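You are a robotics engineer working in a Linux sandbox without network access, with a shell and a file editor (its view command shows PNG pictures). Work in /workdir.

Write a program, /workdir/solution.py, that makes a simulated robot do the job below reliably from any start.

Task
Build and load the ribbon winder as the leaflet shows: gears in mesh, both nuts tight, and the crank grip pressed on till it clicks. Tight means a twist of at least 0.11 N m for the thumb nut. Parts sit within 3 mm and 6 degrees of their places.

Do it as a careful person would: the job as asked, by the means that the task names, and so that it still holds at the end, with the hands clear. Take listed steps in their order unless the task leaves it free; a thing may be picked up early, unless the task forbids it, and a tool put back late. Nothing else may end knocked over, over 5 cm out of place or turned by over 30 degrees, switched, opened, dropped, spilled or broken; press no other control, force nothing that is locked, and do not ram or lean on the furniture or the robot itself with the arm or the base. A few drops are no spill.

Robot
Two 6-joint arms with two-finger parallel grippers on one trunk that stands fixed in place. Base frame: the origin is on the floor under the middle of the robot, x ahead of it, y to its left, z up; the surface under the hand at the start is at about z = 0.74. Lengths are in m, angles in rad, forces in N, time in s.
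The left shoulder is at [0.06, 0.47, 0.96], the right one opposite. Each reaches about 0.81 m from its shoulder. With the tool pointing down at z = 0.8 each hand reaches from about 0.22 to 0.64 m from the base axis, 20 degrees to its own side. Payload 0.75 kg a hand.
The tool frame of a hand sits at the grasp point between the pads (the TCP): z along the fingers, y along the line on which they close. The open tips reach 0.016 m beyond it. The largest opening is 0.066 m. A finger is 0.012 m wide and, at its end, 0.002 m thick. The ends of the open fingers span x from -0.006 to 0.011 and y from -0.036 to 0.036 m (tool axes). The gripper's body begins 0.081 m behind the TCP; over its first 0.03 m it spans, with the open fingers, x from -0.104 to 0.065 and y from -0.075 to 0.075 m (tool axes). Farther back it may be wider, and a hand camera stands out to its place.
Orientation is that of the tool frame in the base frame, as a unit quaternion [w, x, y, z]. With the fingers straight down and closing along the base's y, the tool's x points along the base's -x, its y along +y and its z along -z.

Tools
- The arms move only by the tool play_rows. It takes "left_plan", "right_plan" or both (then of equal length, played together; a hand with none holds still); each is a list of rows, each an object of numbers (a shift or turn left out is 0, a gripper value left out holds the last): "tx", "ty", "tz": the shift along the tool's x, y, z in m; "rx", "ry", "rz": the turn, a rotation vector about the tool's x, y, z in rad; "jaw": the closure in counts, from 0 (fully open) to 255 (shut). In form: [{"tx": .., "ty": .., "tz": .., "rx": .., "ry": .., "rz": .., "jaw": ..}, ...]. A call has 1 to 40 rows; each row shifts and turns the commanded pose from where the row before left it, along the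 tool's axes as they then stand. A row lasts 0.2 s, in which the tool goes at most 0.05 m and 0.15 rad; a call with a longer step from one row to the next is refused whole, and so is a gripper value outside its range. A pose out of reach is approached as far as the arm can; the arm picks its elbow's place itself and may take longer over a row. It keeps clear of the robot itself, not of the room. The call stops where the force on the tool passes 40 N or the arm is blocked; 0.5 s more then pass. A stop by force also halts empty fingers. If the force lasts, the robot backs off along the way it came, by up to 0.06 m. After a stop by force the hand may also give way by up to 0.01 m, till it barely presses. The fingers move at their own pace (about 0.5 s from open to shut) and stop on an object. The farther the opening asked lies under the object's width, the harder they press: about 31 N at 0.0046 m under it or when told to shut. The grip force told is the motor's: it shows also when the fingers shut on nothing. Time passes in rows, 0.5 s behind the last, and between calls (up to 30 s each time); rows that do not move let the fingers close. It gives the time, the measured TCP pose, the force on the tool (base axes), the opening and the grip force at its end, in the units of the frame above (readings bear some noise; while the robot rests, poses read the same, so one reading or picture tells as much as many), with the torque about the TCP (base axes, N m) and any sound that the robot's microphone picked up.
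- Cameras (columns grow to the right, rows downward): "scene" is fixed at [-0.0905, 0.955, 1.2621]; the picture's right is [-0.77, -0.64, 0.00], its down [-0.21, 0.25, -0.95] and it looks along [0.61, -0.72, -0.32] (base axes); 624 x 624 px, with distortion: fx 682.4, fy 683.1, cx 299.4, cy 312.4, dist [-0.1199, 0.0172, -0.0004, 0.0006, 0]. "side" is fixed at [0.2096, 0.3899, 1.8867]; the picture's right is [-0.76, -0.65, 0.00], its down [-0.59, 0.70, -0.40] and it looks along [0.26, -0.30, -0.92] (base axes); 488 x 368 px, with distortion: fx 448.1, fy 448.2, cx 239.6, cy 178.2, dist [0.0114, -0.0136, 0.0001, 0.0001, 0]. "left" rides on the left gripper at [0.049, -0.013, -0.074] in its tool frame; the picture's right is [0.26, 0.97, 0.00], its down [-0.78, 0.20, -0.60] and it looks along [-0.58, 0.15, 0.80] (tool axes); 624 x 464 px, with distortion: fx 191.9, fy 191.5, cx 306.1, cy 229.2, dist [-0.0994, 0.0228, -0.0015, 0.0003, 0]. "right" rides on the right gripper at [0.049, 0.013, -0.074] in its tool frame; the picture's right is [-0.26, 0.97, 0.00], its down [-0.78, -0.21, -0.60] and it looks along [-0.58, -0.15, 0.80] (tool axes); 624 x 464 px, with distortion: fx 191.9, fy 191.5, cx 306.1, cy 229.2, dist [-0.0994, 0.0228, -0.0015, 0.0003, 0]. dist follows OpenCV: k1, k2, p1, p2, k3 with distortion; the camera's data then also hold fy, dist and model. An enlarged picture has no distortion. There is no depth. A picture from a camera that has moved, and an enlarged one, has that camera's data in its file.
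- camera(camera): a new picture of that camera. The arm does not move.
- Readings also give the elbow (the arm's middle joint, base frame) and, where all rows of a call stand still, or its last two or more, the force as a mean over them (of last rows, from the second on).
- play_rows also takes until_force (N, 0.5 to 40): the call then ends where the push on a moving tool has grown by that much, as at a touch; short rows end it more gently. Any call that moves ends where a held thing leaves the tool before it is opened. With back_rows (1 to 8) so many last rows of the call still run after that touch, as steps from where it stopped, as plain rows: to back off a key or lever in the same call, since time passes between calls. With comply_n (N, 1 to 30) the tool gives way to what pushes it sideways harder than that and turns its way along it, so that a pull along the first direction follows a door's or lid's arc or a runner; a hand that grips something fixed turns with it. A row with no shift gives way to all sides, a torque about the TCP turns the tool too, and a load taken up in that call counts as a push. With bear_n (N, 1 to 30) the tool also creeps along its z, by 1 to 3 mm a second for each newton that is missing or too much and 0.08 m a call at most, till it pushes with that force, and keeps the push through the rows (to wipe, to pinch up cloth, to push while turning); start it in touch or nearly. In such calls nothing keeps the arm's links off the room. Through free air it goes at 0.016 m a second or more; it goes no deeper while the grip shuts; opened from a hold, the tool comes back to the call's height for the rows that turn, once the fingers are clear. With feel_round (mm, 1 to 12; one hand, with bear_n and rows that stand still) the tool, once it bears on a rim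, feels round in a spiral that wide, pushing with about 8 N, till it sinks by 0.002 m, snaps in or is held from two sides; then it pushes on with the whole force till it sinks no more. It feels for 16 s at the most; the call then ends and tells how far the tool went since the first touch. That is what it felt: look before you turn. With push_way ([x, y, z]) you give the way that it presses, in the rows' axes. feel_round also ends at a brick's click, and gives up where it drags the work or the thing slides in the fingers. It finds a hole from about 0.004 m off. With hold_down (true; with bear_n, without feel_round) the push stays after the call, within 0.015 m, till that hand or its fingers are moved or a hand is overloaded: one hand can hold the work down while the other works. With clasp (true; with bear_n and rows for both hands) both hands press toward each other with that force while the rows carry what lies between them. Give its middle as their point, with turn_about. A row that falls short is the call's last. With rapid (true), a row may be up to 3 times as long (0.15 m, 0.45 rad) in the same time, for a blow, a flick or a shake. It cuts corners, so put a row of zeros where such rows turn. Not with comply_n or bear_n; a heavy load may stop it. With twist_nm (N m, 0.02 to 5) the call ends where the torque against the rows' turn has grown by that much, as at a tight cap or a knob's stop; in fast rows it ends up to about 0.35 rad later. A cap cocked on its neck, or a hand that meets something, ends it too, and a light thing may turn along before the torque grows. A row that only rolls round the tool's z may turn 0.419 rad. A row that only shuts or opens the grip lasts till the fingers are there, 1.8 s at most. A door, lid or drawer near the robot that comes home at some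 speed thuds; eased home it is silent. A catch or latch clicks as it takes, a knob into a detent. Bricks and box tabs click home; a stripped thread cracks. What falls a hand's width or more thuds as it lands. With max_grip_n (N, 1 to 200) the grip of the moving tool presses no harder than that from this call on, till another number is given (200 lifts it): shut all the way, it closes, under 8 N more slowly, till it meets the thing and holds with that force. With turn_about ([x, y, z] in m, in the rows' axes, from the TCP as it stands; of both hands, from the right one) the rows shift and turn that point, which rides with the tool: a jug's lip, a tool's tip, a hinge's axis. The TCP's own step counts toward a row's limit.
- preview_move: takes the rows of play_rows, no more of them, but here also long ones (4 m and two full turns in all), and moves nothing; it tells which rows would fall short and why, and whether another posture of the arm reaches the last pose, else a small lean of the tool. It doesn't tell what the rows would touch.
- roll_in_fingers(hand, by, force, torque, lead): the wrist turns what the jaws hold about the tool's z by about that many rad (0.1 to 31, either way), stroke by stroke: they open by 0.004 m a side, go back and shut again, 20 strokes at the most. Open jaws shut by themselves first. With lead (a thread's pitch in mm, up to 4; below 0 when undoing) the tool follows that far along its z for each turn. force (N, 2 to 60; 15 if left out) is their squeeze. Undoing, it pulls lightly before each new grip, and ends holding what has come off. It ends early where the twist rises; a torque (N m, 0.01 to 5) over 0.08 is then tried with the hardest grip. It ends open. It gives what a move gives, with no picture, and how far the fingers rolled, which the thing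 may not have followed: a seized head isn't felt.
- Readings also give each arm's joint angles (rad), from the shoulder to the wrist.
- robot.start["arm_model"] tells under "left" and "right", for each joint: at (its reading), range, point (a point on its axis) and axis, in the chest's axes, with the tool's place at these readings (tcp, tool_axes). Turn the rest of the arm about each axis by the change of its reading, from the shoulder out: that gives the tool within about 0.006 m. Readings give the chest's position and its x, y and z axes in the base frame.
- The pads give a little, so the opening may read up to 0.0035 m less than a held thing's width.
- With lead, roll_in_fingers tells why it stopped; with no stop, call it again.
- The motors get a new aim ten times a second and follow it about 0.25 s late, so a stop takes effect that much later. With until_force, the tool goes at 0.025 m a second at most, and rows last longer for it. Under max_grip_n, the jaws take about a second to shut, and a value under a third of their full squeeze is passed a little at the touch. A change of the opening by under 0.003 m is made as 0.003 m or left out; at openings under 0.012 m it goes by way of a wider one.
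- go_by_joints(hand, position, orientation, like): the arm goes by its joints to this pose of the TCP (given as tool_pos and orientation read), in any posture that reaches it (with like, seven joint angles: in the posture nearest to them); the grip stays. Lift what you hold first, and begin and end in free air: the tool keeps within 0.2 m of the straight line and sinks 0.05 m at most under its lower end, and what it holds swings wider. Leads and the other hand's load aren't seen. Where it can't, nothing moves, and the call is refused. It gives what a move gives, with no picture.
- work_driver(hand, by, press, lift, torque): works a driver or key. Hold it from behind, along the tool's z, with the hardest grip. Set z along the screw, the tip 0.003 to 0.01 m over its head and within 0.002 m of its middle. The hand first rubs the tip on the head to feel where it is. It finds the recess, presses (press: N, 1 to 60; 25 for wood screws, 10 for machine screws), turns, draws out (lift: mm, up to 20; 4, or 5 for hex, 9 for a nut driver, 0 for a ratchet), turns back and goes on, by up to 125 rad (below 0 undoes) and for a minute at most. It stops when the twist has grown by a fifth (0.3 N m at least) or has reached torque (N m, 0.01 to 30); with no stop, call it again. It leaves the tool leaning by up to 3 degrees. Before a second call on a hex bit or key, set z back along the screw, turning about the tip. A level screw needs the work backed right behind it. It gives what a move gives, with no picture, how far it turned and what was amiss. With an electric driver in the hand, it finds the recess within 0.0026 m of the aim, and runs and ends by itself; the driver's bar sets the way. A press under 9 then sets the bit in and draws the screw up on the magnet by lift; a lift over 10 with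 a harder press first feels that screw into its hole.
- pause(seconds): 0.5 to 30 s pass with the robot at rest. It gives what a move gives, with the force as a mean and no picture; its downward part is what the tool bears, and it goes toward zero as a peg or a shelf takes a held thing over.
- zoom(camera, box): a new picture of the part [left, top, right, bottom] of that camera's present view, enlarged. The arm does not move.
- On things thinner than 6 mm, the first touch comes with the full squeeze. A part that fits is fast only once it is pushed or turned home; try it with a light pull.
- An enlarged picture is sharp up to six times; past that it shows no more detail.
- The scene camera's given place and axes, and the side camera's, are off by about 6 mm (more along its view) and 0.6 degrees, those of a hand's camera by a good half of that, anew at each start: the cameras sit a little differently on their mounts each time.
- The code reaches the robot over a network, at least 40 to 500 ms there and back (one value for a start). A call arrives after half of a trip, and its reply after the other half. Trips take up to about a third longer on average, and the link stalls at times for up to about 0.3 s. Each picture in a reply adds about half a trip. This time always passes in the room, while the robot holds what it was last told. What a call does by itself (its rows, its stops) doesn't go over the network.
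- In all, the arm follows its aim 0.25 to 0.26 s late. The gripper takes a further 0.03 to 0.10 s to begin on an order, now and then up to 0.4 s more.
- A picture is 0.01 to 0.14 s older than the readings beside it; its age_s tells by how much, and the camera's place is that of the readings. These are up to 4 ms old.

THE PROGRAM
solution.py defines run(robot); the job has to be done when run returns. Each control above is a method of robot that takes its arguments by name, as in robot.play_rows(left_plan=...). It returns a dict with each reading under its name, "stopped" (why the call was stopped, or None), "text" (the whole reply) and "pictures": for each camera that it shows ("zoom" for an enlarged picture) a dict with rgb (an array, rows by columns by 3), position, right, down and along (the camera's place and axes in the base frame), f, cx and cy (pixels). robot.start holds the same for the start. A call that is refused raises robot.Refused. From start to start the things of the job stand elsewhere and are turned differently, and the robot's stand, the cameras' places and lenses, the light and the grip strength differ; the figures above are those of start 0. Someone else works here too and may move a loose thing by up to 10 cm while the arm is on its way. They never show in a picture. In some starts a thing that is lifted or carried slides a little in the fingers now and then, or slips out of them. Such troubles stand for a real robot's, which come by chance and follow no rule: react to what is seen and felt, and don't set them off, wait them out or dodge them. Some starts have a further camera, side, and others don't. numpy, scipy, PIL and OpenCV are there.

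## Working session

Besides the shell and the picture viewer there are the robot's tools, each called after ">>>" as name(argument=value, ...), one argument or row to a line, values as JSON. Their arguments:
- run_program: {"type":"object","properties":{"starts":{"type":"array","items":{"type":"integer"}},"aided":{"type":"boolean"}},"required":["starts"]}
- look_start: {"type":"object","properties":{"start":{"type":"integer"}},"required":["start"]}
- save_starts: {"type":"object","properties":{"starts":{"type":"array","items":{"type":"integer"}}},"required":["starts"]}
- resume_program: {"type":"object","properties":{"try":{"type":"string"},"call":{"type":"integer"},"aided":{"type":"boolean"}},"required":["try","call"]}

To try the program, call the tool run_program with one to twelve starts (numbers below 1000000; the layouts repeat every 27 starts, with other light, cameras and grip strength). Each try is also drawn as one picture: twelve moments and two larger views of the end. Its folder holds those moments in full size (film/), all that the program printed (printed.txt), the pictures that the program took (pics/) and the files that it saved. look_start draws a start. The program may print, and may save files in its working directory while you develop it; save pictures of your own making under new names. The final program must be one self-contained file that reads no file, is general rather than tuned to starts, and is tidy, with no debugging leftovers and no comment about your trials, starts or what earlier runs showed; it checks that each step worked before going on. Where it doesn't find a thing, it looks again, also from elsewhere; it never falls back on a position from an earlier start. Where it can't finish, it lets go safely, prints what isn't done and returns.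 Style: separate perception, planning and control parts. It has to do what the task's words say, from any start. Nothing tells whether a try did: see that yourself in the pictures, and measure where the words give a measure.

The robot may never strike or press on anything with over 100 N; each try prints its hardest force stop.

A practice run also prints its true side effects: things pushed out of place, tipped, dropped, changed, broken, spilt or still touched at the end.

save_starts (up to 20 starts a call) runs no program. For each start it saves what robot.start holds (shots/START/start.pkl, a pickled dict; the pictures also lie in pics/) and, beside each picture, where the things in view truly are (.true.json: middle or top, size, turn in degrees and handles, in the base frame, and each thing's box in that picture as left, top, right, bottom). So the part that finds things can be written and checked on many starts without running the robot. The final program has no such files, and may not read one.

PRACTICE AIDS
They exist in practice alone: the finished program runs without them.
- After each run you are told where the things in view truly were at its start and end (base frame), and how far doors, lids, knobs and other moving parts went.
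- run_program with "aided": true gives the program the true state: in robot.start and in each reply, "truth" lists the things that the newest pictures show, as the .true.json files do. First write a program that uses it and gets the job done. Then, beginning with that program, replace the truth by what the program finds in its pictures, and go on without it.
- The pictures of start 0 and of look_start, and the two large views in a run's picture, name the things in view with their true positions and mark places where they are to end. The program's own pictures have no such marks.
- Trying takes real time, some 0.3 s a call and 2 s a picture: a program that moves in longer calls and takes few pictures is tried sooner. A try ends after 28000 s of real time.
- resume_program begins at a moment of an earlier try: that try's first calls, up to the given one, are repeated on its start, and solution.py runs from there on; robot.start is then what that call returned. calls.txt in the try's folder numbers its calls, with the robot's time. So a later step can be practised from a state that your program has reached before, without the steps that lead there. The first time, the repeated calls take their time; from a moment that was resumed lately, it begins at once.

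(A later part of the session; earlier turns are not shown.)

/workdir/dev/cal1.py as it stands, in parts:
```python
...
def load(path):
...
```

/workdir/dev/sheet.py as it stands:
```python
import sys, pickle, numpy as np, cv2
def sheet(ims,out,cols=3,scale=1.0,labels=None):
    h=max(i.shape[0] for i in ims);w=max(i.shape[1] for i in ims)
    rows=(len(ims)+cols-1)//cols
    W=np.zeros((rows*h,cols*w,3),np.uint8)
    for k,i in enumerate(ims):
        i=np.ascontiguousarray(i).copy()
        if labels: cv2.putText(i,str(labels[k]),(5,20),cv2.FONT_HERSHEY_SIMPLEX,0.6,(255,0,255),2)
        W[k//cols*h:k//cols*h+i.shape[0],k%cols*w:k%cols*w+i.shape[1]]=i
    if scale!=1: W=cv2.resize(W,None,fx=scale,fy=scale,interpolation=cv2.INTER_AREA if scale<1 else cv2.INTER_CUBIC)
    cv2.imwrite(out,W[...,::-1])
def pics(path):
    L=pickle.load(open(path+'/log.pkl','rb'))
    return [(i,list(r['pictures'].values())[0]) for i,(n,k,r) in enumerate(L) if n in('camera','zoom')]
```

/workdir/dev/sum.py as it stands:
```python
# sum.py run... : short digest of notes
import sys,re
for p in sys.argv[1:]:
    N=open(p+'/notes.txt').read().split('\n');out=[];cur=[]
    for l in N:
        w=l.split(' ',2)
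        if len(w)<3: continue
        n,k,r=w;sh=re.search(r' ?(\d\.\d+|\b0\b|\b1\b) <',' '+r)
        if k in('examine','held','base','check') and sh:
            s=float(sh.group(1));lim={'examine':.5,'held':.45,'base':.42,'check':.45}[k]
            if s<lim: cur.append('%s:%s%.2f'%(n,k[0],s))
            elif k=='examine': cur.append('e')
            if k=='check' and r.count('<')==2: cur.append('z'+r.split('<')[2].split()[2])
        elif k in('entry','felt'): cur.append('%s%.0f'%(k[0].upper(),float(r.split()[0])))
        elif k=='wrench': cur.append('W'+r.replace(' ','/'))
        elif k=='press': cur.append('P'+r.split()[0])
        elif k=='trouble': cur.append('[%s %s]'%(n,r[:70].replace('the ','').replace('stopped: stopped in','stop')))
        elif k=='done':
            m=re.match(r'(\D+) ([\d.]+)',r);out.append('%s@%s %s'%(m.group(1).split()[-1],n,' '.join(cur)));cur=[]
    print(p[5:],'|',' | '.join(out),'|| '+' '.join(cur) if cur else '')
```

>>> run_program(
  starts=[227,228,229,230,231,232,233,234,235,236,237,238],
)

```text
start 227: the program ran to its end; ended at 788 s after 397 calls; force stops 0; side effects: none; picture: runs/062_start227/film.png
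truly, at the start (base frame, m): winder base middle [0.513, -0.033, 0.783], turned -166.0 degrees; large gear middle [0.61, -0.197, 0.766], turned -91.0 degrees; small gear middle [0.496, -0.278, 0.763], turned -76.0 degrees; geared spindle middle [0.566, 0.225, 0.785], turned 85.0 degrees; empty core middle [0.497, 0.236, 0.766], turned -88.0 degrees; top flange middle [0.618, 0.345, 0.76], turned -88.0 degrees; supply roll middle [0.514, 0.33, 0.766], turned -60.0 degrees; thumb nut middle [0.438, 0.104, 0.747], turned 78.0 degrees; thumb nut middle [0.531, -0.208, 0.76], turned -57.0 degrees; crank grip middle [0.526, -0.383, 0.747], turned 145.0 degrees; spool board middle [0.555, 0.288, 0.747], turned -88.0 degrees; gear board middle [0.549, -0.241, 0.747], turned -91.0 degrees
truly, at the end (base frame, m): winder base middle [0.405, -0.04, 0.783], turned -167.0 degrees; large gear middle [0.335, -0.057, 0.765], turned -104.0 degrees; small gear middle [0.382, -0.045, 0.762], turned -89.0 degrees; geared spindle middle [0.412, -0.039, 0.784], turned 41.0 degrees; empty core middle [0.371, -0.154, 0.752], turned -132.0 degrees; top flange middle [0.618, 0.345, 0.76], turned -88.0 degrees; supply roll middle [0.514, 0.33, 0.766], turned -60.0 degrees; thumb nut middle [0.438, 0.104, 0.747], turned 78.0 degrees; thumb nut middle [0.531, -0.208, 0.76], turned -57.0 degrees; crank grip middle [0.526, -0.383, 0.747], turned 145.0 degrees; hair clip box middle [0.31, -0.655, 0.756], turned -90.0 degrees; shipping label middle [0.415, -0.7, 0.815], turned -90.0 degrees; satin petal box middle [0.21, -0.655, 0.755], turned -91.0 degrees; label feeder middle [0.441, -0.7, 0.777], turned -90.0 degrees; spool board middle [0.555, 0.288, 0.747], turned -88.0 degrees; gear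 board middle [0.549, -0.241, 0.747], turned -91.0 degrees
empty core, attempt 1: the left arm stopped: stopped in row 5 (left hand): the held thing left the tool; the commanded pose is now the measured one
the empty core is not seen in the fingers; letting go where it is
empty core, attempt 2: the left arm stopped: stopped in row 7 (left hand): the held thing left the tool; the commanded pose is now the measured one
empty core, attempt 3: the right arm stopped: stopped in row 1 (right hand): the held thing left the tool; the commanded pose is now the measured one
empty core, attempt 4: the right arm stopped: stopped in row 3 (right hand): the held thing left the tool; the commanded pose is now the measured one
empty core, attempt 5: the right arm stopped: stopped in row 6 (right hand): the held thing left the tool; the commanded pose is now the measured one
empty core, attempt 6: the right arm stopped: stopped in row 1 (right hand): the held thing left the tool; the commanded pose is now the measured one
empty core, attempt 7: the right arm stopped: stopped in row 1 (right hand): the held thing left the tool; the commanded pose is now the measured one
empty core, attempt 8: the right arm stopped: stopped in row 1 (right hand): the held thing left the tool; the commanded pose is now the measured one
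Stopped: the empty core could not be fitted.
Not done: empty core, top flange, spindle nut, crank nut, crank grip, supply roll.

start 228: the program ran to its end; ended at 1347 s after 662 calls; force stops 0; side effects: none; picture: runs/062_start228/film.png
truly, at the start (base frame, m): winder base middle [0.591, -0.077, 0.783], turned 41.0 degrees; large gear middle [0.663, -0.319, 0.766], turned -2.0 degrees; small gear middle [0.554, -0.389, 0.763], turned 103.0 degrees; geared spindle middle [0.633, 0.126, 0.785], turned 134.0 degrees; empty core middle [0.545, 0.14, 0.766], turned -90.0 degrees; top flange middle [0.656, 0.223, 0.76], turned 17.0 degrees; supply roll middle [0.57, 0.238, 0.766], turned 163.0 degrees; thumb nut middle [0.531, -0.246, 0.76], turned 74.0 degrees; thumb nut middle [0.623, -0.398, 0.76], turned -33.0 degrees; crank grip middle [0.501, -0.316, 0.761], turned -126.0 degrees; spool board middle [0.605, 0.19, 0.747], turned -90.0 degrees; gear board middle [0.614, -0.346, 0.747], turned -96.0 degrees
truly, at the end (base frame, m): winder base middle [0.37, -0.099, 0.783], turned 36.0 degrees; large gear middle [0.428, -0.057, 0.765], turned 68.0 degrees; small gear middle [0.389, -0.085, 0.762], turned 114.0 degrees; geared spindle middle [0.364, -0.103, 0.784], turned 171.0 degrees; empty core middle [0.364, -0.102, 0.79], turned -69.0 degrees; top flange middle [0.364, -0.102, 0.809], turned 21.0 degrees; supply roll middle [0.306, -0.144, 0.79], turned 116.0 degrees; thumb nut middle [0.364, -0.103, 0.823], turned -108.0 degrees; thumb nut middle [0.428, -0.057, 0.784], turned 158.0 degrees; crank grip middle [0.436, -0.037, 0.788], turned -33.0 degrees; satin petal box middle [0.26, -0.755, 0.755], turned -91.0 degrees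; hair clip box middle [0.36, -0.755, 0.756], turned -90.0 degrees; gear board middle [0.614, -0.346, 0.747], turned -96.0 degrees; shipping label middle [0.465, -0.8, 0.815], turned -90.0 degrees
empty core, attempt 1: the left arm stopped: stopped in row 7 (left hand): the held thing left the tool; the commanded pose is now the measured one
the empty core is not seen in the fingers; letting go where it is
supply roll, attempt 1: the right arm stopped: stopped in row 7 (right hand): the held thing left the tool; the commanded pose is now the measured one
the supply roll is not seen in the fingers; letting go where it is
The winder is built and loaded.

start 229: the program ran to its end; ended at 1192 s after 595 calls; force stops 0; side effects: none; picture: runs/062_start229/film.png
truly, at the start (base frame, m): winder base middle [0.571, -0.068, 0.783], turned -114.0 degrees; large gear middle [0.607, -0.294, 0.766], turned -132.0 degrees; small gear middle [0.602, -0.399, 0.763], turned 84.0 degrees; geared spindle middle [0.62, 0.14, 0.785], turned -90.0 degrees; empty core middle [0.495, 0.14, 0.766], turned -90.0 degrees; top flange middle [0.62, 0.245, 0.76], turned -90.0 degrees; supply roll middle [0.514, 0.226, 0.766], turned 131.0 degrees; thumb nut middle [0.674, -0.382, 0.76], turned -28.0 degrees; thumb nut middle [0.55, -0.364, 0.76], turned -86.0 degrees; crank grip middle [0.583, -0.501, 0.747], turned 163.0 degrees; spool board middle [0.555, 0.19, 0.747], turned -90.0 degrees; gear board middle [0.568, -0.349, 0.747], turned -93.0 degrees
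truly, at the end (base frame, m): winder base middle [0.444, -0.094, 0.783], turned -125.0 degrees; large gear middle [0.403, -0.153, 0.765], turned -117.0 degrees; small gear middle [0.43, -0.114, 0.762], turned 117.0 degrees; geared spindle middle [0.448, -0.089, 0.784], turned -105.0 degrees; empty core middle [0.448, -0.089, 0.79], turned -150.0 degrees; top flange middle [0.448, -0.089, 0.809], turned -105.0 degrees; supply roll middle [0.488, -0.03, 0.79], turned 42.0 degrees; thumb nut middle [0.447, -0.089, 0.823], turned -151.0 degrees; thumb nut middle [0.403, -0.154, 0.784], turned 100.0 degrees; crank grip middle [0.393, -0.173, 0.788], turned 111.0 degrees; gear board middle [0.568, -0.349, 0.747], turned -93.0 degrees; hair clip box middle [0.31, -0.755, 0.756], turned -90.0 degrees; satin petal box middle [0.21, -0.755, 0.755], turned -91.0 degrees; shipping label middle [0.415, -0.8, 0.815], turned -90.0 degrees; label feeder middle [0.441, -0.8, 0.777], turned -90.0 degrees
empty core, attempt 1: the left arm stopped: stopped in row 1 (left hand): the held thing left the tool; the commanded pose is now the measured one
empty core, attempt 2: the right arm stopped: stopped in row 7 (right hand): the held thing left the tool; the commanded pose is now the measured one
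empty core, attempt 3: the right arm stopped: stopped in row 1 (right hand): the held thing left the tool; the commanded pose is now the measured one
The winder is built and loaded.

start 230: the program ran to its end; ended at 1231 s after 651 calls; force stops 0; side effects: none; picture: runs/062_start230/film.png
truly, at the start (base frame, m): winder base middle [0.566, 0.008, 0.783], turned 64.0 degrees; large gear middle [0.529, -0.193, 0.766], turned -61.0 degrees; small gear middle [0.58, -0.313, 0.763], turned -86.0 degrees; geared spindle middle [0.62, 0.24, 0.785], turned -90.0 degrees; empty core middle [0.495, 0.24, 0.766], turned -90.0 degrees; top flange middle [0.596, 0.339, 0.76], turned 158.0 degrees; supply roll middle [0.516, 0.306, 0.766], turned 177.0 degrees; thumb nut middle [0.427, -0.292, 0.76], turned 118.0 degrees; thumb nut middle [0.493, -0.308, 0.76], turned 44.0 degrees; crank grip middle [0.615, -0.168, 0.761], turned -53.0 degrees; spool board middle [0.555, 0.29, 0.747], turned -90.0 degrees; gear board middle [0.511, -0.257, 0.747], turned -86.0 degrees
truly, at the end (base frame, m): winder base middle [0.318, -0.07, 0.783], turned 59.0 degrees; large gear middle [0.355, -0.008, 0.765], turned -68.0 degrees; small gear middle [0.33, -0.049, 0.762], turned -35.0 degrees; geared spindle middle [0.315, -0.076, 0.784], turned -127.0 degrees; empty core middle [0.315, -0.076, 0.79], turned -103.0 degrees; top flange middle [0.315, -0.076, 0.809], turned 109.0 degrees; supply roll middle [0.278, -0.137, 0.79], turned 145.0 degrees; thumb nut middle [0.315, -0.076, 0.823], turned -56.0 degrees; thumb nut middle [0.355, -0.008, 0.784], turned -123.0 degrees; crank grip middle [0.363, -0.028, 0.788], turned 2.0 degrees; hair clip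 box middle [0.31, -0.655, 0.756], turned -90.0 degrees; shipping label middle [0.415, -0.7, 0.815], turned -90.0 degrees; satin petal box middle [0.21, -0.655, 0.755], turned -91.0 degrees; label feeder middle [0.441, -0.7, 0.777], turned -90.0 degrees; gear board middle [0.511, -0.257, 0.747], turned -86.0 degrees; spool board middle [0.555, 0.29, 0.747], turned -90.0 degrees
small gear, attempt 1: the small gear does not sit in its place
empty core, attempt 1: the left arm stopped: stopped in row 2 (left hand): the held thing left the tool; the commanded pose is now the measured one
empty core, attempt 2: the left arm stopped: stopped in row 3 (left hand): the held thing left the tool; the commanded pose is now the measured one
The winder is built and loaded.

start 231: the program ran to its end; ended at 996 s after 530 calls; force stops 0; side effects: none; picture: runs/062_start231/film.png
truly, at the start (base frame, m): winder base middle [0.536, -0.021, 0.783], turned -10.0 degrees; large gear middle [0.583, -0.264, 0.766], turned 22.0 degrees; small gear middle [0.527, -0.354, 0.763], turned -112.0 degrees; geared spindle middle [0.611, 0.192, 0.785], turned -87.0 degrees; empty core middle [0.498, 0.199, 0.766], turned -107.0 degrees; top flange middle [0.601, 0.265, 0.76], turned 85.0 degrees; supply roll middle [0.512, 0.288, 0.766], turned -57.0 degrees; thumb nut middle [0.707, -0.28, 0.747], turned -132.0 degrees; thumb nut middle [0.503, -0.291, 0.76], turned -94.0 degrees; crank grip middle [0.483, -0.255, 0.761], turned 175.0 degrees; spool board middle [0.543, 0.239, 0.747], turned -87.0 degrees; gear board middle [0.563, -0.296, 0.747], turned -94.0 degrees
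truly, at the end (base frame, m): winder base middle [0.382, -0.088, 0.783], turned -7.0 degrees; large gear middle [0.453, -0.097, 0.765], turned 39.0 degrees; small gear middle [0.405, -0.091, 0.762], turned -108.0 degrees; geared spindle middle [0.376, -0.087, 0.784], turned -119.0 degrees; empty core middle [0.376, -0.087, 0.79], turned -152.0 degrees; top flange middle [0.376, -0.088, 0.809], turned 42.0 degrees; supply roll middle [0.305, -0.079, 0.79], turned -88.0 degrees; thumb nut middle [0.375, -0.087, 0.823], turned 162.0 degrees; thumb nut middle [0.453, -0.097, 0.784], turned 40.0 degrees; crank grip middle [0.47, -0.083, 0.788], turned -33.0 degrees; hair clip box middle [0.31, -0.705, 0.756], turned -90.0 degrees; shipping label middle [0.415, -0.75, 0.815], turned -90.0 degrees; satin petal box middle [0.21, -0.705, 0.755], turned -91.0 degrees; gear board middle [0.56, -0.296, 0.747], turned -95.0 degrees; label feeder middle [0.441, -0.75, 0.777], turned -90.0 degrees; spool board middle [0.543, 0.239, 0.747], turned -87.0 degrees
The winder is built and loaded.

start 232: the program ran to its end; ended at 1021 s after 550 calls; force stops 0; side effects: none; picture: runs/062_start232/film.png
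truly, at the start (base frame, m): winder base middle [0.522, -0.001, 0.783], turned -85.0 degrees; large gear middle [0.595, -0.213, 0.766], turned -91.0 degrees; small gear middle [0.526, -0.305, 0.763], turned 153.0 degrees; geared spindle middle [0.586, 0.23, 0.785], turned 176.0 degrees; empty core middle [0.495, 0.24, 0.766], turned -90.0 degrees; top flange middle [0.609, 0.355, 0.76], turned 103.0 degrees; supply roll middle [0.495, 0.345, 0.766], turned -90.0 degrees; thumb nut middle [0.446, -0.203, 0.76], turned -133.0 degrees; thumb nut middle [0.586, -0.303, 0.76], turned -6.0 degrees; crank grip middle [0.676, -0.113, 0.747], turned 165.0 degrees; spool board middle [0.555, 0.29, 0.747], turned -90.0 degrees; gear board middle [0.535, -0.258, 0.747], turned -91.0 degrees
truly, at the end (base frame, m): winder base middle [0.36, -0.032, 0.783], turned -86.0 degrees; large gear middle [0.364, -0.103, 0.765], turned -86.0 degrees; small gear middle [0.361, -0.056, 0.762], turned -161.0 degrees; geared spindle middle [0.359, -0.025, 0.784], turned 131.0 degrees; empty core middle [0.359, -0.025, 0.79], turned -139.0 degrees; top flange middle [0.359, -0.025, 0.809], turned 45.0 degrees; supply roll middle [0.355, 0.045, 0.79], turned -153.0 degrees; thumb nut middle [0.359, -0.025, 0.823], turned 41.0 degrees; thumb nut middle [0.364, -0.104, 0.784], turned -175.0 degrees; crank grip middle [0.366, -0.125, 0.788], turned -45.0 degrees; hair clip box middle [0.31, -0.655, 0.756], turned -90.0 degrees; shipping label middle [0.415, -0.7, 0.815], turned -90.0 degrees; satin petal box middle [0.21, -0.655, 0.755], turned -91.0 degrees; label feeder middle [0.441, -0.7, 0.777], turned -90.0 degrees; gear board middle [0.535, -0.258, 0.747], turned -90.0 degrees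; spool board middle [0.555, 0.29, 0.747], turned -90.0 degrees
The winder is built and loaded.

start 233: the program ran to its end; ended at 1083 s after 595 calls; force stops 0; side effects: none; picture: runs/062_start233/film.png
truly, at the start (base frame, m): winder base middle [0.551, -0.006, 0.783], turned 172.0 degrees; large gear middle [0.601, -0.227, 0.766], turned -98.0 degrees; small gear middle [0.545, -0.33, 0.763], turned 21.0 degrees; geared spindle middle [0.62, 0.24, 0.785], turned -90.0 degrees; empty core middle [0.52, 0.227, 0.766], turned 139.0 degrees; top flange middle [0.584, 0.352, 0.76], turned 67.0 degrees; supply roll middle [0.495, 0.345, 0.766], turned -90.0 degrees; thumb nut middle [0.607, -0.373, 0.76], turned 28.0 degrees; thumb nut middle [0.528, -0.253, 0.76], turned -167.0 degrees; crank grip middle [0.533, -0.187, 0.761], turned -93.0 degrees; gear board middle [0.535, -0.263, 0.747], turned -98.0 degrees; spool board middle [0.555, 0.29, 0.747], turned -90.0 degrees
truly, at the end (base frame, m): winder base middle [0.391, -0.037, 0.783], turned 166.0 degrees; large gear middle [0.321, -0.02, 0.765], turned -66.0 degrees; small gear middle [0.368, -0.032, 0.762], turned 24.0 degrees; geared spindle middle [0.398, -0.039, 0.784], turned -99.0 degrees; empty core middle [0.398, -0.039, 0.79], turned 81.0 degrees; top flange middle [0.398, -0.039, 0.809], turned 36.0 degrees; supply roll middle [0.468, -0.056, 0.79], turned -176.0 degrees; thumb nut middle [0.398, -0.039, 0.823], turned -134.0 degrees; thumb nut middle [0.321, -0.021, 0.784], turned 19.0 degrees; crank grip middle [0.33, -0.04, 0.788], turned 12.0 degrees; hair clip box middle [0.31, -0.655, 0.756], turned -90.0 degrees; shipping label middle [0.415,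 -0.7, 0.815], turned -90.0 degrees; satin petal box middle [0.21, -0.655, 0.755], turned -91.0 degrees; label feeder middle [0.441, -0.7, 0.777], turned -90.0 degrees; gear board middle [0.535, -0.263, 0.747], turned -98.0 degrees; spool board middle [0.555, 0.29, 0.747], turned -90.0 degrees
empty core, attempt 1: the left arm stopped: stopped in row 1 (left hand): the held thing left the tool; the commanded pose is now the measured one
The winder is built and loaded.

start 234: the program ran to its end; ended at 1440 s after 598 calls; force stops 0; side effects: none; picture: runs/062_start234/film.png
truly, at the start (base frame, m): winder base middle [0.512, 0.007, 0.783], turned -83.0 degrees; large gear middle [0.615, -0.205, 0.766], turned -90.0 degrees; small gear middle [0.575, -0.288, 0.763], turned 159.0 degrees; geared spindle middle [0.608, 0.239, 0.785], turned -94.0 degrees; empty core middle [0.542, 0.273, 0.766], turned 173.0 degrees; top flange middle [0.615, 0.344, 0.76], turned -94.0 degrees; supply roll middle [0.49, 0.353, 0.766], turned -94.0 degrees; thumb nut middle [0.543, -0.179, 0.76], turned 165.0 degrees; thumb nut middle [0.498, -0.281, 0.76], turned 133.0 degrees; crank grip middle [0.71, -0.268, 0.747], turned -145.0 degrees; shipping label middle [0.415, -0.7, 0.815], turned -90.0 degrees; label feeder middle [0.441, -0.7, 0.777], turned -90.0 degrees; hair clip box middle [0.31, -0.655, 0.756], turned -90.0 degrees; satin petal box middle [0.21, -0.655, 0.755], turned -91.0 degrees; brown carton left wall middle [0.32, -0.89, 0.748], turned to 2.0 degrees (shut 90.0, open 0.0); brown carton left top flap middle [0.405, -0.89, 0.748], turned to 0.0 degrees (shut 90.0, open 0.0)
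truly, at the end (base frame, m): winder base middle [0.315, -0.013, 0.783], turned -75.0 degrees; large gear middle [0.333, -0.082, 0.765], turned -93.0 degrees; small gear middle [0.32, -0.036, 0.762], turned -150.0 degrees; geared spindle middle [0.313, -0.006, 0.784], turned -155.0 degrees; empty core middle [0.313, -0.007, 0.79], turned 115.0 degrees; top flange middle [0.312, -0.006, 0.809], turned -157.0 degrees; supply roll middle [0.295, 0.062, 0.79], turned -145.0 degrees; thumb nut middle [0.313, -0.006, 0.823], turned -13.0 degrees; thumb nut middle [0.333, -0.083, 0.784], turned -42.0 degrees; crank grip middle [0.332, -0.104, 0.788], turned 129.0 degrees; hair clip box middle [0.31, -0.655, 0.756], turned -90.0 degrees; shipping label middle [0.415, -0.7, 0.815], turned -90.0 degrees; satin petal box middle [0.21, -0.655, 0.755], turned -91.0 degrees; label feeder middle [0.441, -0.7, 0.777], turned -90.0 degrees; spool board middle [0.546, 0.294, 0.747], turned -94.0 degrees; gear board middle [0.555, -0.25, 0.747], turned -90.0 degrees
truly, parts that move: brown carton left wall turns from 90 (shut) to 0 (open) degrees: 2 at the start, 2 to 2 on the way, 2 at the end; brown carton left top flap turns from 90 (shut) to 0 (open) degrees: 0 at the start, 0 to 0 on the way, 0 at the end
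small gear, attempt 1: the small gear does not sit in its place
small gear, attempt 2: the small gear does not sit in its place
The winder is built and loaded.

start 235: the program ran to its end; ended at 1084 s after 571 calls; force stops 0; side effects: none; picture: runs/062_start235/film.png
truly, at the start (base frame, m): winder base middle [0.537, -0.032, 0.783], turned -67.0 degrees; large gear middle [0.493, -0.31, 0.766], turned 102.0 degrees; small gear middle [0.619, -0.326, 0.763], turned 172.0 degrees; geared spindle middle [0.588, 0.183, 0.785], turned -93.0 degrees; empty core middle [0.507, 0.203, 0.766], turned 46.0 degrees; top flange middle [0.594, 0.288, 0.76], turned -93.0 degrees; supply roll middle [0.495, 0.298, 0.766], turned -37.0 degrees; thumb nut middle [0.408, -0.341, 0.747], turned 132.0 degrees; thumb nut middle [0.566, -0.352, 0.76], turned -17.0 degrees; crank grip middle [0.719, -0.366, 0.747], turned 130.0 degrees; gear board middle [0.555, -0.3, 0.747], turned -90.0 degrees; spool board middle [0.526, 0.237, 0.747], turned -93.0 degrees
truly, at the end (base frame, m): winder base middle [0.384, -0.027, 0.783], turned -59.0 degrees; large gear middle [0.421, -0.089, 0.765], turned 104.0 degrees; small gear middle [0.396, -0.048, 0.762], turned -103.0 degrees; geared spindle middle [0.38, -0.021, 0.784], turned -111.0 degrees; empty core middle [0.38, -0.021, 0.79], turned 26.0 degrees; top flange middle [0.381, -0.021, 0.809], turned -133.0 degrees; supply roll middle [0.345, 0.04, 0.79], turned -73.0 degrees; thumb nut middle [0.421, -0.089, 0.784], turned -42.0 degrees; thumb nut middle [0.381, -0.021, 0.823], turned -180.0 degrees; crank grip middle [0.416, -0.068, 0.788], turned 10.0 degrees; hair clip box middle [0.31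, -0.705, 0.756], turned -90.0 degrees; shipping label middle [0.415, -0.75, 0.815], turned -90.0 degrees; satin petal box middle [0.21, -0.705, 0.755], turned -91.0 degrees; gear board middle [0.555, -0.3, 0.747], turned -90.0 degrees; label feeder middle [0.441, -0.75, 0.777], turned -90.0 degrees; spool board middle [0.526, 0.237, 0.747], turned -93.0 degrees
The winder is built and loaded.

start 236: the program ran to its end; ended at 1378 s after 730 calls; force stops 0; side effects: none; picture: runs/062_start236/film.png
truly, at the start (base frame, m): winder base middle [0.572, 0.018, 0.783], turned -109.0 degrees; large gear middle [0.589, -0.194, 0.766], turned 83.0 degrees; small gear middle [0.523, -0.293, 0.763], turned -169.0 degrees; geared spindle middle [0.609, 0.228, 0.785], turned -33.0 degrees; empty core middle [0.495, 0.24, 0.766], turned -90.0 degrees; top flange middle [0.62, 0.345, 0.76], turned -90.0 degrees; supply roll middle [0.516, 0.314, 0.766], turned -9.0 degrees; thumb nut middle [0.425, -0.389, 0.747], turned -58.0 degrees; thumb nut middle [0.582, -0.276, 0.76], turned 123.0 degrees; crank grip middle [0.731, -0.321, 0.747], turned -43.0 degrees; spool board middle [0.555, 0.29, 0.747], turned -90.0 degrees; gear board middle [0.557, -0.239, 0.747], turned -89.0 degrees
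truly, at the end (base frame, m): winder base middle [0.396, -0.044, 0.783], turned -108.0 degrees; large gear middle [0.374, -0.112, 0.765], turned 97.0 degrees; small gear middle [0.389, -0.066, 0.762], turned -119.0 degrees; geared spindle middle [0.398, -0.037, 0.784], turned -60.0 degrees; empty core middle [0.399, -0.038, 0.79], turned -97.0 degrees; top flange middle [0.399, -0.038, 0.809], turned -128.0 degrees; supply roll middle [0.42, 0.03, 0.79], turned -81.0 degrees; thumb nut middle [0.374, -0.112, 0.784], turned 110.0 degrees; thumb nut middle [0.398, -0.037, 0.823], turned -51.0 degrees; crank grip middle [0.372, -0.091, 0.788], turned -91.0 degrees; hair clip box middle [0.31, -0.655, 0.756], turned -90.0 degrees; shipping label middle [0.415, -0.7, 0.815], turned -90.0 degrees; satin petal box middle [0.21, -0.655, 0.755], turned -91.0 degrees; label feeder middle [0.441, -0.7, 0.777], turned -90.0 degrees; spool board middle [0.555, 0.29, 0.747], turned -90.0 degrees; gear board middle [0.562, -0.26, 0.747], turned -82.0 degrees
empty core, attempt 1: the left arm stopped: stopped in row 6 (left hand): the held thing left the tool; the commanded pose is now the measured one
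the empty core is not seen in the fingers; letting go where it is
empty core, attempt 2: the left arm stopped: stopped in row 3 (left hand): the held thing left the tool; the commanded pose is now the measured one
empty core, attempt 3: the right arm stopped: stopped in row 3 (right hand): the held thing left the tool; the commanded pose is now the measured one
crank grip, attempt 1: the crank grip does not click
The winder is built and loaded.

start 237: the program ran to its end; ended at 1342 s after 708 calls; force stops 0; side effects: none; picture: runs/062_start237/film.png
truly, at the start (base frame, m): winder base middle [0.58, -0.012, 0.783], turned -43.0 degrees; large gear middle [0.559, -0.242, 0.766], turned -54.0 degrees; small gear middle [0.613, -0.364, 0.763], turned -89.0 degrees; geared spindle middle [0.62, 0.19, 0.785], turned -90.0 degrees; empty core middle [0.495, 0.19, 0.766], turned -90.0 degrees; top flange middle [0.619, 0.26, 0.76], turned -89.0 degrees; supply roll middle [0.531, 0.28, 0.766], turned -65.0 degrees; thumb nut middle [0.407, -0.293, 0.749], turned 111.0 degrees; thumb nut middle [0.549, -0.329, 0.76], turned -153.0 degrees; crank grip middle [0.428, -0.247, 0.761], turned 76.0 degrees; spool board middle [0.555, 0.24, 0.747], turned -90.0 degrees; gear board middle [0.547, -0.305, 0.747], turned -89.0 degrees
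truly, at the end (base frame, m): winder base middle [0.394, -0.07, 0.783], turned -24.0 degrees; large gear middle [0.46, -0.1, 0.765], turned -5.0 degrees; small gear middle [0.416, -0.08, 0.762], turned -109.0 degrees; geared spindle middle [0.388, -0.067, 0.784], turned -125.0 degrees; empty core middle [0.389, -0.068, 0.79], turned 174.0 degrees; top flange middle [0.388, -0.068, 0.809], turned -125.0 degrees; supply roll middle [0.324, -0.038, 0.79], turned -101.0 degrees; thumb nut middle [0.46, -0.1, 0.784], turned 99.0 degrees; thumb nut middle [0.388, -0.067, 0.823], turned 42.0 degrees; crank grip middle [0.481, -0.102, 0.788], turned -40.0 degrees; hair clip box middle [0.31, -0.705, 0.756], turned -90.0 degrees; shipping label middle [0.415, -0.75, 0.815], turned -90.0 degrees; satin petal box middle [0.21, -0.705, 0.755], turned -91.0 degrees; gear board middle [0.547, -0.305, 0.747], turned -89.0 degrees; label feeder middle [0.441, -0.75, 0.777], turned -90.0 degrees; spool board middle [0.555, 0.24, 0.747], turned -90.0 degrees
empty core, attempt 1: the left arm stopped: stopped in row 2 (left hand): the held thing left the tool; the commanded pose is now the measured one
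the left arm stopped: stopped in row 6 (left hand): the held thing left the tool; the commanded pose is now the measured one; letting go where it is
empty core, attempt 2: the right arm stopped: stopped in row 5 (right hand): the held thing left the tool; the commanded pose is now the measured one
the empty core is not seen in the fingers; letting go where it is
empty core, attempt 3: the right arm stopped: stopped in row 4 (right hand): the held thing left the tool; the commanded pose is now the measured one
the empty core is not seen in the fingers; letting go where it is
empty core, attempt 4: the right arm stopped: stopped in row 2 (right hand): the held thing left the tool; the commanded pose is now the measured one
empty core, attempt 5: the right arm stopped: stopped in row 2 (right hand): the held thing left the tool; the commanded pose is now the measured one
The winder is built and loaded.

start 238: the program ran to its end; ended at 1300 s after 694 calls; force stops 0; side effects: none; picture: runs/062_start238/film.png
truly, at the start (base frame, m): winder base middle [0.541, 0.018, 0.783], turned 95.0 degrees; large gear middle [0.615, -0.205, 0.766], turned -90.0 degrees; small gear middle [0.543, -0.227, 0.763], turned 97.0 degrees; geared spindle middle [0.609, 0.23, 0.785], turned -95.0 degrees; empty core middle [0.538, 0.231, 0.766], turned -22.0 degrees; top flange middle [0.579, 0.343, 0.76], turned 87.0 degrees; supply roll middle [0.494, 0.345, 0.766], turned -95.0 degrees; thumb nut middle [0.583, -0.138, 0.76], turned 103.0 degrees; thumb nut middle [0.596, -0.309, 0.76], turned -175.0 degrees; crank grip middle [0.392, -0.302, 0.747], turned -127.0 degrees; shipping label middle [0.415, -0.7, 0.815], turned -90.0 degrees; label feeder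 middle [0.441, -0.7, 0.777], turned -90.0 degrees; hair clip box middle [0.31, -0.655, 0.756], turned -90.0 degrees; satin petal box middle [0.21, -0.655, 0.755], turned -91.0 degrees; brown carton left wall middle [0.32, -0.89, 0.748], turned to 2.0 degrees (shut 90.0, open 0.0); brown carton left top flap middle [0.405, -0.89, 0.748], turned to 0.0 degrees (shut 90.0, open 0.0)
truly, at the end (base frame, m): winder base middle [0.326, -0.064, 0.783], turned 69.0 degrees; large gear middle [0.351, 0.004, 0.765], turned -88.0 degrees; small gear middle [0.335, -0.041, 0.762], turned 137.0 degrees; geared spindle middle [0.323, -0.07, 0.784], turned -134.0 degrees; empty core middle [0.323, -0.07, 0.79], turned -64.0 degrees; top flange middle [0.323, -0.07, 0.809], turned 22.0 degrees; supply roll middle [0.298, -0.136, 0.79], turned 93.0 degrees; thumb nut middle [0.351, 0.003, 0.784], turned -42.0 degrees; thumb nut middle [0.323, -0.07, 0.823], turned 20.0 degrees; crank grip middle [0.352, -0.018, 0.788], turned -85.0 degrees; hair clip box middle [0.31, -0.655, 0.756], turned -90.0 degrees; shipping label middle [0.415, -0.7, 0.815], turned -90.0 degrees; satin petal box middle [0.21, -0.655, 0.755], turned -91.0 degrees; label feeder middle [0.441, -0.7, 0.777], turned -90.0 degrees; spool board middle [0.549, 0.285, 0.747], turned -95.0 degrees; gear board middle [0.555, -0.25, 0.747], turned -90.0 degrees
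truly, parts that move: brown carton left wall turns from 90 (shut) to 0 (open) degrees: 2 at the start, 2 to 2 on the way, 2 at the end; brown carton left top flap turns from 90 (shut) to 0 (open) degrees: 0 at the start, 0 to 0 on the way, 0 at the end
empty core, attempt 1: the left arm stopped: stopped in row 1 (left hand): the held thing left the tool; the commanded pose is now the measured one
empty core, attempt 2: the left arm stopped: stopped in row 1 (left hand): the held thing left the tool; the commanded pose is now the measured one
the left arm stopped: stopped in row 6 (left hand): the held thing left the tool; the commanded pose is now the measured one; letting go where it is
empty core, attempt 3: the left arm stopped: stopped in row 4 (left hand): the held thing left the tool; the commanded pose is now the measured one
the empty core is not seen in the fingers; letting go where it is
empty core, attempt 4: the left arm stopped: stopped in row 1 (left hand): the held thing left the tool; the commanded pose is now the measured one
The winder is built and loaded.
```

```bash
cd /workdir; cat > dev/t22.py <<'E'
from load import *
for r in sorted(sum((glob.glob('runs/'+a) for a in sys.argv[1:]),[])):
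    try: L=pickle.load(open(r+'/log.pkl','rb'))
    except Exception: continue
    on=False;print(r,end=' ')
    for n,a,x in L:
        if n=='note':
            if a[0]=='take': on=a[1]=='empty core';h=None
            if on and a[0]=='trouble': print('TROUBLE',end=' ');on=False
            if on and a[0]=='check': print('ok',end=' ');on=False
        elif on and n=='play_rows':
            hh='left' if 'left_plan' in a else 'right'
            if 'jaw' in a[hh+'_plan'][0]:
                if h: h=None;continue
                h=hh;print('\n    ',end='');c=0
            if h:
                c+=1
                if c<9: print('%.1f/%.1f'%(x[h+'_finger_gap']*1e3,x[h+'_gripper_force']),end=' ')
    print()
E
python dev/t22.py '062_*' '057_*' '052_*' '045_*'
```

```text
runs/045_start110 
    37.1/7.4 30.4/3.3 31.6/4.0 31.6/4.1 31.6/4.7 31.6/5.3 31.6/4.5 31.6/4.7 ok 
runs/045_start112 
    34.5/3.5 33.8/2.9 33.8/3.2 33.8/2.7 33.8/2.5 33.8/3.0 33.8/2.1 33.8/2.6 ok 
runs/045_start114 
    34.8/4.1 34.3/3.3 34.3/3.1 34.3/3.2 34.3/2.2 34.3/2.7 34.3/2.7 34.3/2.4 ok 
runs/045_start115 
    34.5/7.6 33.0/3.5 33.0/3.1 33.0/3.4 33.0/3.3 33.0/3.3 33.0/2.8 33.0/3.3 ok 
runs/045_start118 
    36.3/7.4 34.7/2.0 34.7/2.2 34.7/2.0 34.7/2.6 34.7/2.2 34.7/2.3 34.7/2.3 ok 
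runs/045_start120 
    38.5/1.1 36.0/2.0 36.0/1.8 36.0/1.7 36.0/1.6 36.0/2.0 36.0/1.9 36.0/1.5 ok 
runs/052_start29 
    37.8/0.2 32.8/3.8 32.8/3.4 32.8/3.6 32.8/3.5 32.8/3.4 32.8/4.1 32.8/3.3 ok 
runs/052_start31 
    36.5/4.2 35.5/1.6 35.5/1.4 35.5/1.5 35.5/2.2 35.5/1.5 35.5/1.5 35.5/1.8 ok 
runs/052_start37 
    36.7/8.4 34.6/2.5 34.6/2.1 34.6/2.3 34.6/2.0 34.6/1.9 34.6/2.8 34.6/2.4 ok 
runs/052_start43 
    37.7/7.8 35.4/1.5 35.4/1.5 35.4/1.7 35.4/1.7 35.4/1.7 35.4/2.2 35.4/2.0 ok 
runs/052_start47 
    38.1/0.9 30.6/2.2 31.5/5.0 31.5/3.9 31.5/4.5 31.5/4.5 31.5/4.7 31.5/4.2 ok 
runs/052_start49 
    36.3/6.0 34.8/1.9 34.8/1.1 34.8/2.5 34.8/1.6 34.8/1.9 34.8/1.8 34.8/2.2 ok 
runs/052_start52 
    36.1/9.0 31.5/3.9 31.5/4.1 31.5/4.1 31.5/4.2 31.5/4.0 31.5/3.8 31.5/4.0 ok 
runs/052_start53 
    37.8/8.3 36.5/1.2 36.5/1.5 36.5/0.8 36.5/1.3 36.5/1.3 36.5/1.1 36.5/1.2 ok 
runs/057_start217 
    38.5/1.6 35.4/2.3 35.4/2.4 35.4/2.0 35.4/2.8 35.4/2.1 35.4/2.1 35.4/2.1 ok 
runs/057_start218 
    35.3/4.4 34.6/2.4 34.6/2.8 34.6/2.6 34.6/3.0 34.6/2.5 34.6/2.7 34.6/2.3 ok 
runs/057_start220 
    34.7/3.7 33.9/2.8 33.9/2.5 33.9/2.6 33.9/2.6 33.9/2.3 33.9/2.3 33.9/2.2 ok 
runs/057_start226 
    35.4/6.0 35.0/2.2 35.0/2.3 35.0/2.2 35.0/1.8 35.0/1.8 35.0/2.1 35.0/1.7 ok 
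runs/062_start227 
    38.2/1.3 35.9/0.1 TROUBLE 
    38.6/1.1 36.7/1.5 36.7/1.5 36.7/1.5 36.7/1.3 36.7/1.0 36.7/1.5 36.7/1.5 TROUBLE 
    37.1/0.0 36.3/0.0 TROUBLE 
    38.2/5.7 36.3/5.1 TROUBLE 
    36.7/6.5 36.3/1.4 TROUBLE 
    36.7/5.0 36.7/1.8 TROUBLE 
    36.7/6.7 36.7/1.1 TROUBLE 
    37.1/8.0 36.7/1.3 TROUBLE 
runs/062_start228 
    38.7/1.0 35.9/0.0 TROUBLE 
    37.2/6.4 36.9/1.3 36.9/1.2 36.9/1.5 36.9/1.8 36.9/1.4 36.9/1.3 36.9/1.4 ok 
runs/062_start229 
    36.9/6.1 35.3/1.7 TROUBLE 
    38.4/1.3 36.9/1.3 36.9/1.3 36.9/1.4 36.9/1.3 36.9/1.6 36.9/1.3 36.9/1.4 TROUBLE 
    37.6/7.2 35.7/1.3 TROUBLE 
    38.0/7.0 36.9/1.5 36.9/1.6 36.9/1.4 36.9/1.8 36.9/0.9 36.9/1.3 36.9/1.3 ok 
runs/062_start230 
    37.2/5.0 36.1/1.8 TROUBLE 
    38.0/9.7 36.5/1.9 TROUBLE 
    36.9/7.4 36.5/1.4 36.5/1.3 36.5/0.5 36.5/1.8 36.5/1.4 36.5/1.7 36.5/1.4 ok 
runs/062_start231 
    34.8/2.5 34.8/2.4 34.8/2.4 34.8/3.1 34.8/2.4 34.8/2.2 34.8/2.1 34.8/2.2 ok 
runs/062_start232 
    36.7/8.7 34.3/2.1 34.3/2.4 34.3/2.3 34.3/2.4 34.3/2.5 34.3/2.0 34.3/2.3 ok 
runs/062_start233 
    35.8/0.9 36.5/2.1 TROUBLE 
    37.0/1.8 36.7/1.5 36.7/1.8 36.7/1.9 36.7/1.2 36.7/1.2 36.7/1.6 36.7/1.5 ok 
runs/062_start234 
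    38.3/1.2 36.6/1.5 36.6/1.1 36.6/2.1 36.6/1.2 36.6/1.4 36.6/1.7 36.6/1.3 ok 
runs/062_start235 
    36.6/1.3 36.6/1.5 36.6/1.7 36.6/2.1 36.6/1.2 36.6/1.9 36.6/1.9 36.6/1.5 ok 
runs/062_start236 
    38.0/0.8 36.6/0.0 TROUBLE 
    38.9/0.4 36.6/2.0 TROUBLE 
    37.0/8.7 36.6/1.7 TROUBLE 
    37.0/8.7 37.0/1.1 37.0/1.5 37.0/1.8 37.0/1.5 37.0/1.5 37.0/1.1 37.0/1.6 ok 
runs/062_start237 
    38.9/7.0 36.5/1.3 TROUBLE 
    38.2/1.6 36.6/0.1 TROUBLE 
    38.2/1.1 36.3/0.0 TROUBLE 
    38.0/10.4 36.9/1.9 TROUBLE 
    37.8/7.3 36.5/0.1 TROUBLE 
    38.2/1.5 36.6/0.9 36.6/1.6 36.6/1.8 36.7/1.7 36.6/1.6 36.6/2.1 36.7/2.2 ok 
runs/062_start238 
    35.9/5.3 34.8/1.7 TROUBLE 
    36.9/9.8 37.2/1.9 TROUBLE 
    38.2/1.0 36.7/0.0 TROUBLE 
    37.2/10.2 33.5/4.2 TROUBLE 
    36.4/0.1 36.7/1.4 36.7/1.3 36.7/1.8 36.7/0.8 36.7/1.3 36.7/1.3 36.7/0.9 ok 
```

```bash
cd /workdir && grep -n -A3 "take empty core" runs/062_start227/notes.txt | head -30; head -5 runs/060_start220/calls.txt; cat runs/060_start220/calls.txt | wc -l; tail -30 runs/060_start220/calls.txt | head -8; ls runs/060_start220; python dev/sum.py 2>&1 | tail -3
```

```text
64:171 take empty core (-0.2 -0.1 -0.0|0.6 -0.4 0.5) 0.0406 0.0566 <499.5 236.4 783.0 y132 l159.8>
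65-173 gap 0.0382
66-174 trouble the left arm stopped: stopped in row 5 (left hand): the held thing left the tool; the commanded pose is now the measured one
67-176 held empty core 0.39 <496.7 239.9 757.6 y0 l3.6>
--
73:210 take empty core (-0.1 0.1 0.3|0.4 -0.1 -2.1) 0.0406 0.0566 <499.3 237.2 782.6 y132 l159.7>
74-212 gap 0.0386
75-215 held empty core 0.49 <417.3 -38.7 836.3 y-22 l1.8>
76-216 base 0.63 <409.2 -40.1 739.6 y-167 l0.2> (0.2 0.1 0.1|-0.0 1.6 1.4)
--
88:257 take empty core (-0.1 0.1 0.3|0.0 -1.4 -0.8) 0.0406 0.0566 <298.1 37.7 766.6 y-120 l169.9>
89-259 gap 0.0371
90-260 trouble the right arm stopped: stopped in row 1 (right hand): the held thing left the tool; the commanded pose is now the measured one
91-262 held empty core 0.54 <300.5 39.9 734.4 y-0 l0.7>
--
95:284 take empty core (0.1 0.1 0.1|-0.7 0.3 0.7) 0.0406 0.0566 <374.1 -154.3 767.5 y-132 l169.6>
96-286 gap 0.0382
97-287 trouble the right arm stopped: stopped in row 3 (right hand): the held thing left the tool; the commanded pose is now the measured one
98-289 held empty core 0.5 <377.6 -154.7 741.1 y-0 l2.2>
--
102:308 take empty core (0.1 -0.0 0.0|0.4 -0.3 0.1) 0.0406 0.0566 <376.5 -155.0 767.5 y-132 l169.8>
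103-310 gap 0.0367
104-311 trouble the right arm stopped: stopped in row 6 (right hand): the held thing left the tool; the commanded pose is now the measured one
105-313 held empty core 0.57 <377.2 -155.4 756.9 y-0 l1.4>
--
109:337 take empty core (-0.1 -0.1 -0.2|0.1 -0.3 -0.1) 0.0406 0.0566 <379.0 -151.2 767.3 y-132 l179.7>
110-339 gap 0.0367
111-340 trouble the right arm stopped: stopped in row 1 (right hand): the held thing left the tool; the commanded pose is now the measured one
112-342 held empty core 0.5 <376.8 -154.2 738.5 y-0 l0.3>
--
1 3.3 s play_rows
2 8.0 s play_rows
3 8.1 s zoom
4 11.3 s play_rows
5 11.5 s camera
193
164 338.1 s play_rows
165 339.5 s play_rows
166 341.0 s play_rows
167 342.6 s play_rows
168 343.5 s play_rows
169 345.1 s pause
170 347.9 s play_rows
171 349.6 s pause
calls.txt
film
film.png
printed.txt
solution.py
```

```bash
cd /workdir && cat runs/060_start220/solution.py; cat > solution.py <<'E'
def run(robot):
    def jaw(g,f): return robot.play_rows(left_plan=[{"jaw":round(255*(1-g/.066))}],max_grip_n=f)
    def s(r): return '%.1f/%.1f%s'%(r['left_finger_gap']*1e3,r['left_gripper_force'],' LEFT' if r['stopped'] else '')
    import numpy as np
    from scipy.spatial.transform import Rotation
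    r=robot.pause(seconds=.5)
    w,x,y,z=r['left_orientation'];up=Rotation.from_quat([x,y,z,w]).as_matrix()[2]*.004
    row=lambda k:dict(zip(('tx','ty','tz'),(up*k).tolist()))
    for rep in range(4):
      for g,f,wait in ((0,2,0),(0,2,1),(.033,2,0),(.033,2,1),(.034,3,1),(0,1.5,1)):
        o=[s(jaw(g,f))]
        if wait: o.append(s(robot.pause(seconds=.5)))
        r=robot.play_rows(left_plan=[row(1)]*3+[{}]*2);o.append(s(r))
        if r['stopped']: print(g,f,wait,*o);return
        o.append(s(robot.play_rows(left_plan=[row(-1)]*3+[{}]*2)))
        jaw(.0566,200);print(g,f,wait,*o)
E
```

```text
def run(robot):
    r=robot.start
    print({k:r[k] for k in r if 'gap' in k or 'gripper' in k})
    def jaws(g,f):
        r=robot.play_rows(left_plan=[{'jaw':round(255*(1-g/.066))}],max_grip_n=f);print(g,f,r['left_finger_gap'],r['left_gripper_force'])
        r=robot.pause(seconds=1);print('   later',r['left_finger_gap'],r['left_gripper_force'])
    for g,f in ((.056,200),(0,2),(.056,200),(0,1),(.056,200),(.0365,2),(.056,200),(.0365,200),(.056,200),(.035,2),(.056,200),(0,2),(.037,2)): jaws(g,f)
```

>>> resume_program(
  try="062_start227",
  call=172,
)

```text
start 227: the program ran to its end; ended at 387 s after 17 calls; force stops 0; side effects: winder core is still touched; picture: runs/063_start227/film.png
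truly, at the start (base frame, m): winder base middle [0.513, -0.033, 0.783], turned -166.0 degrees; large gear middle [0.61, -0.197, 0.766], turned -91.0 degrees; small gear middle [0.496, -0.278, 0.763], turned -76.0 degrees; geared spindle middle [0.566, 0.225, 0.785], turned 85.0 degrees; empty core middle [0.497, 0.236, 0.766], turned -88.0 degrees; top flange middle [0.618, 0.345, 0.76], turned -88.0 degrees; supply roll middle [0.514, 0.33, 0.766], turned -60.0 degrees; thumb nut middle [0.438, 0.104, 0.747], turned 78.0 degrees; thumb nut middle [0.531, -0.208, 0.76], turned -57.0 degrees; crank grip middle [0.526, -0.383, 0.747], turned 145.0 degrees; spool board middle [0.555, 0.288, 0.747], turned -88.0 degrees; gear board middle [0.549, -0.241, 0.747], turned -91.0 degrees
truly, at the end (base frame, m): winder base middle [0.405, -0.04, 0.783], turned -167.0 degrees; large gear middle [0.335, -0.057, 0.765], turned -104.0 degrees; small gear middle [0.382, -0.045, 0.762], turned -89.0 degrees; geared spindle middle [0.412, -0.039, 0.784], turned 42.0 degrees; empty core middle [0.497, 0.234, 0.766], turned -93.0 degrees; top flange middle [0.618, 0.345, 0.76], turned -88.0 degrees; supply roll middle [0.514, 0.33, 0.766], turned -60.0 degrees; thumb nut middle [0.438, 0.104, 0.747], turned 78.0 degrees; thumb nut middle [0.531, -0.208, 0.76], turned -57.0 degrees; crank grip middle [0.526, -0.383, 0.747], turned 145.0 degrees; spool board middle [0.555, 0.288, 0.747], turned -88.0 degrees; hair clip box middle [0.31, -0.655, 0.756], turned -90.0 degrees; shipping label middle [0.415, -0.7, 0.815], turned -90.0 degrees; satin petal box middle [0.21, -0.655, 0.755], turned -91.0 degrees; winder leaflet middle [0.819, 0.036, 0.873], turned -88.0 degrees; label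 feeder middle [0.441, -0.7, 0.777], turned -90.0 degrees
0 2 0 38.2/0.8 33.9/1.7 34.3/2.2
0 2 1 39.0/1.1 35.5/0.6 35.5/1.8 35.5/1.9
0.033 2 0 38.2/0.7 34.3/2.6 34.3/2.4
0.033 2 1 37.8/1.1 34.7/0.6 33.5/2.4 LEFT
```

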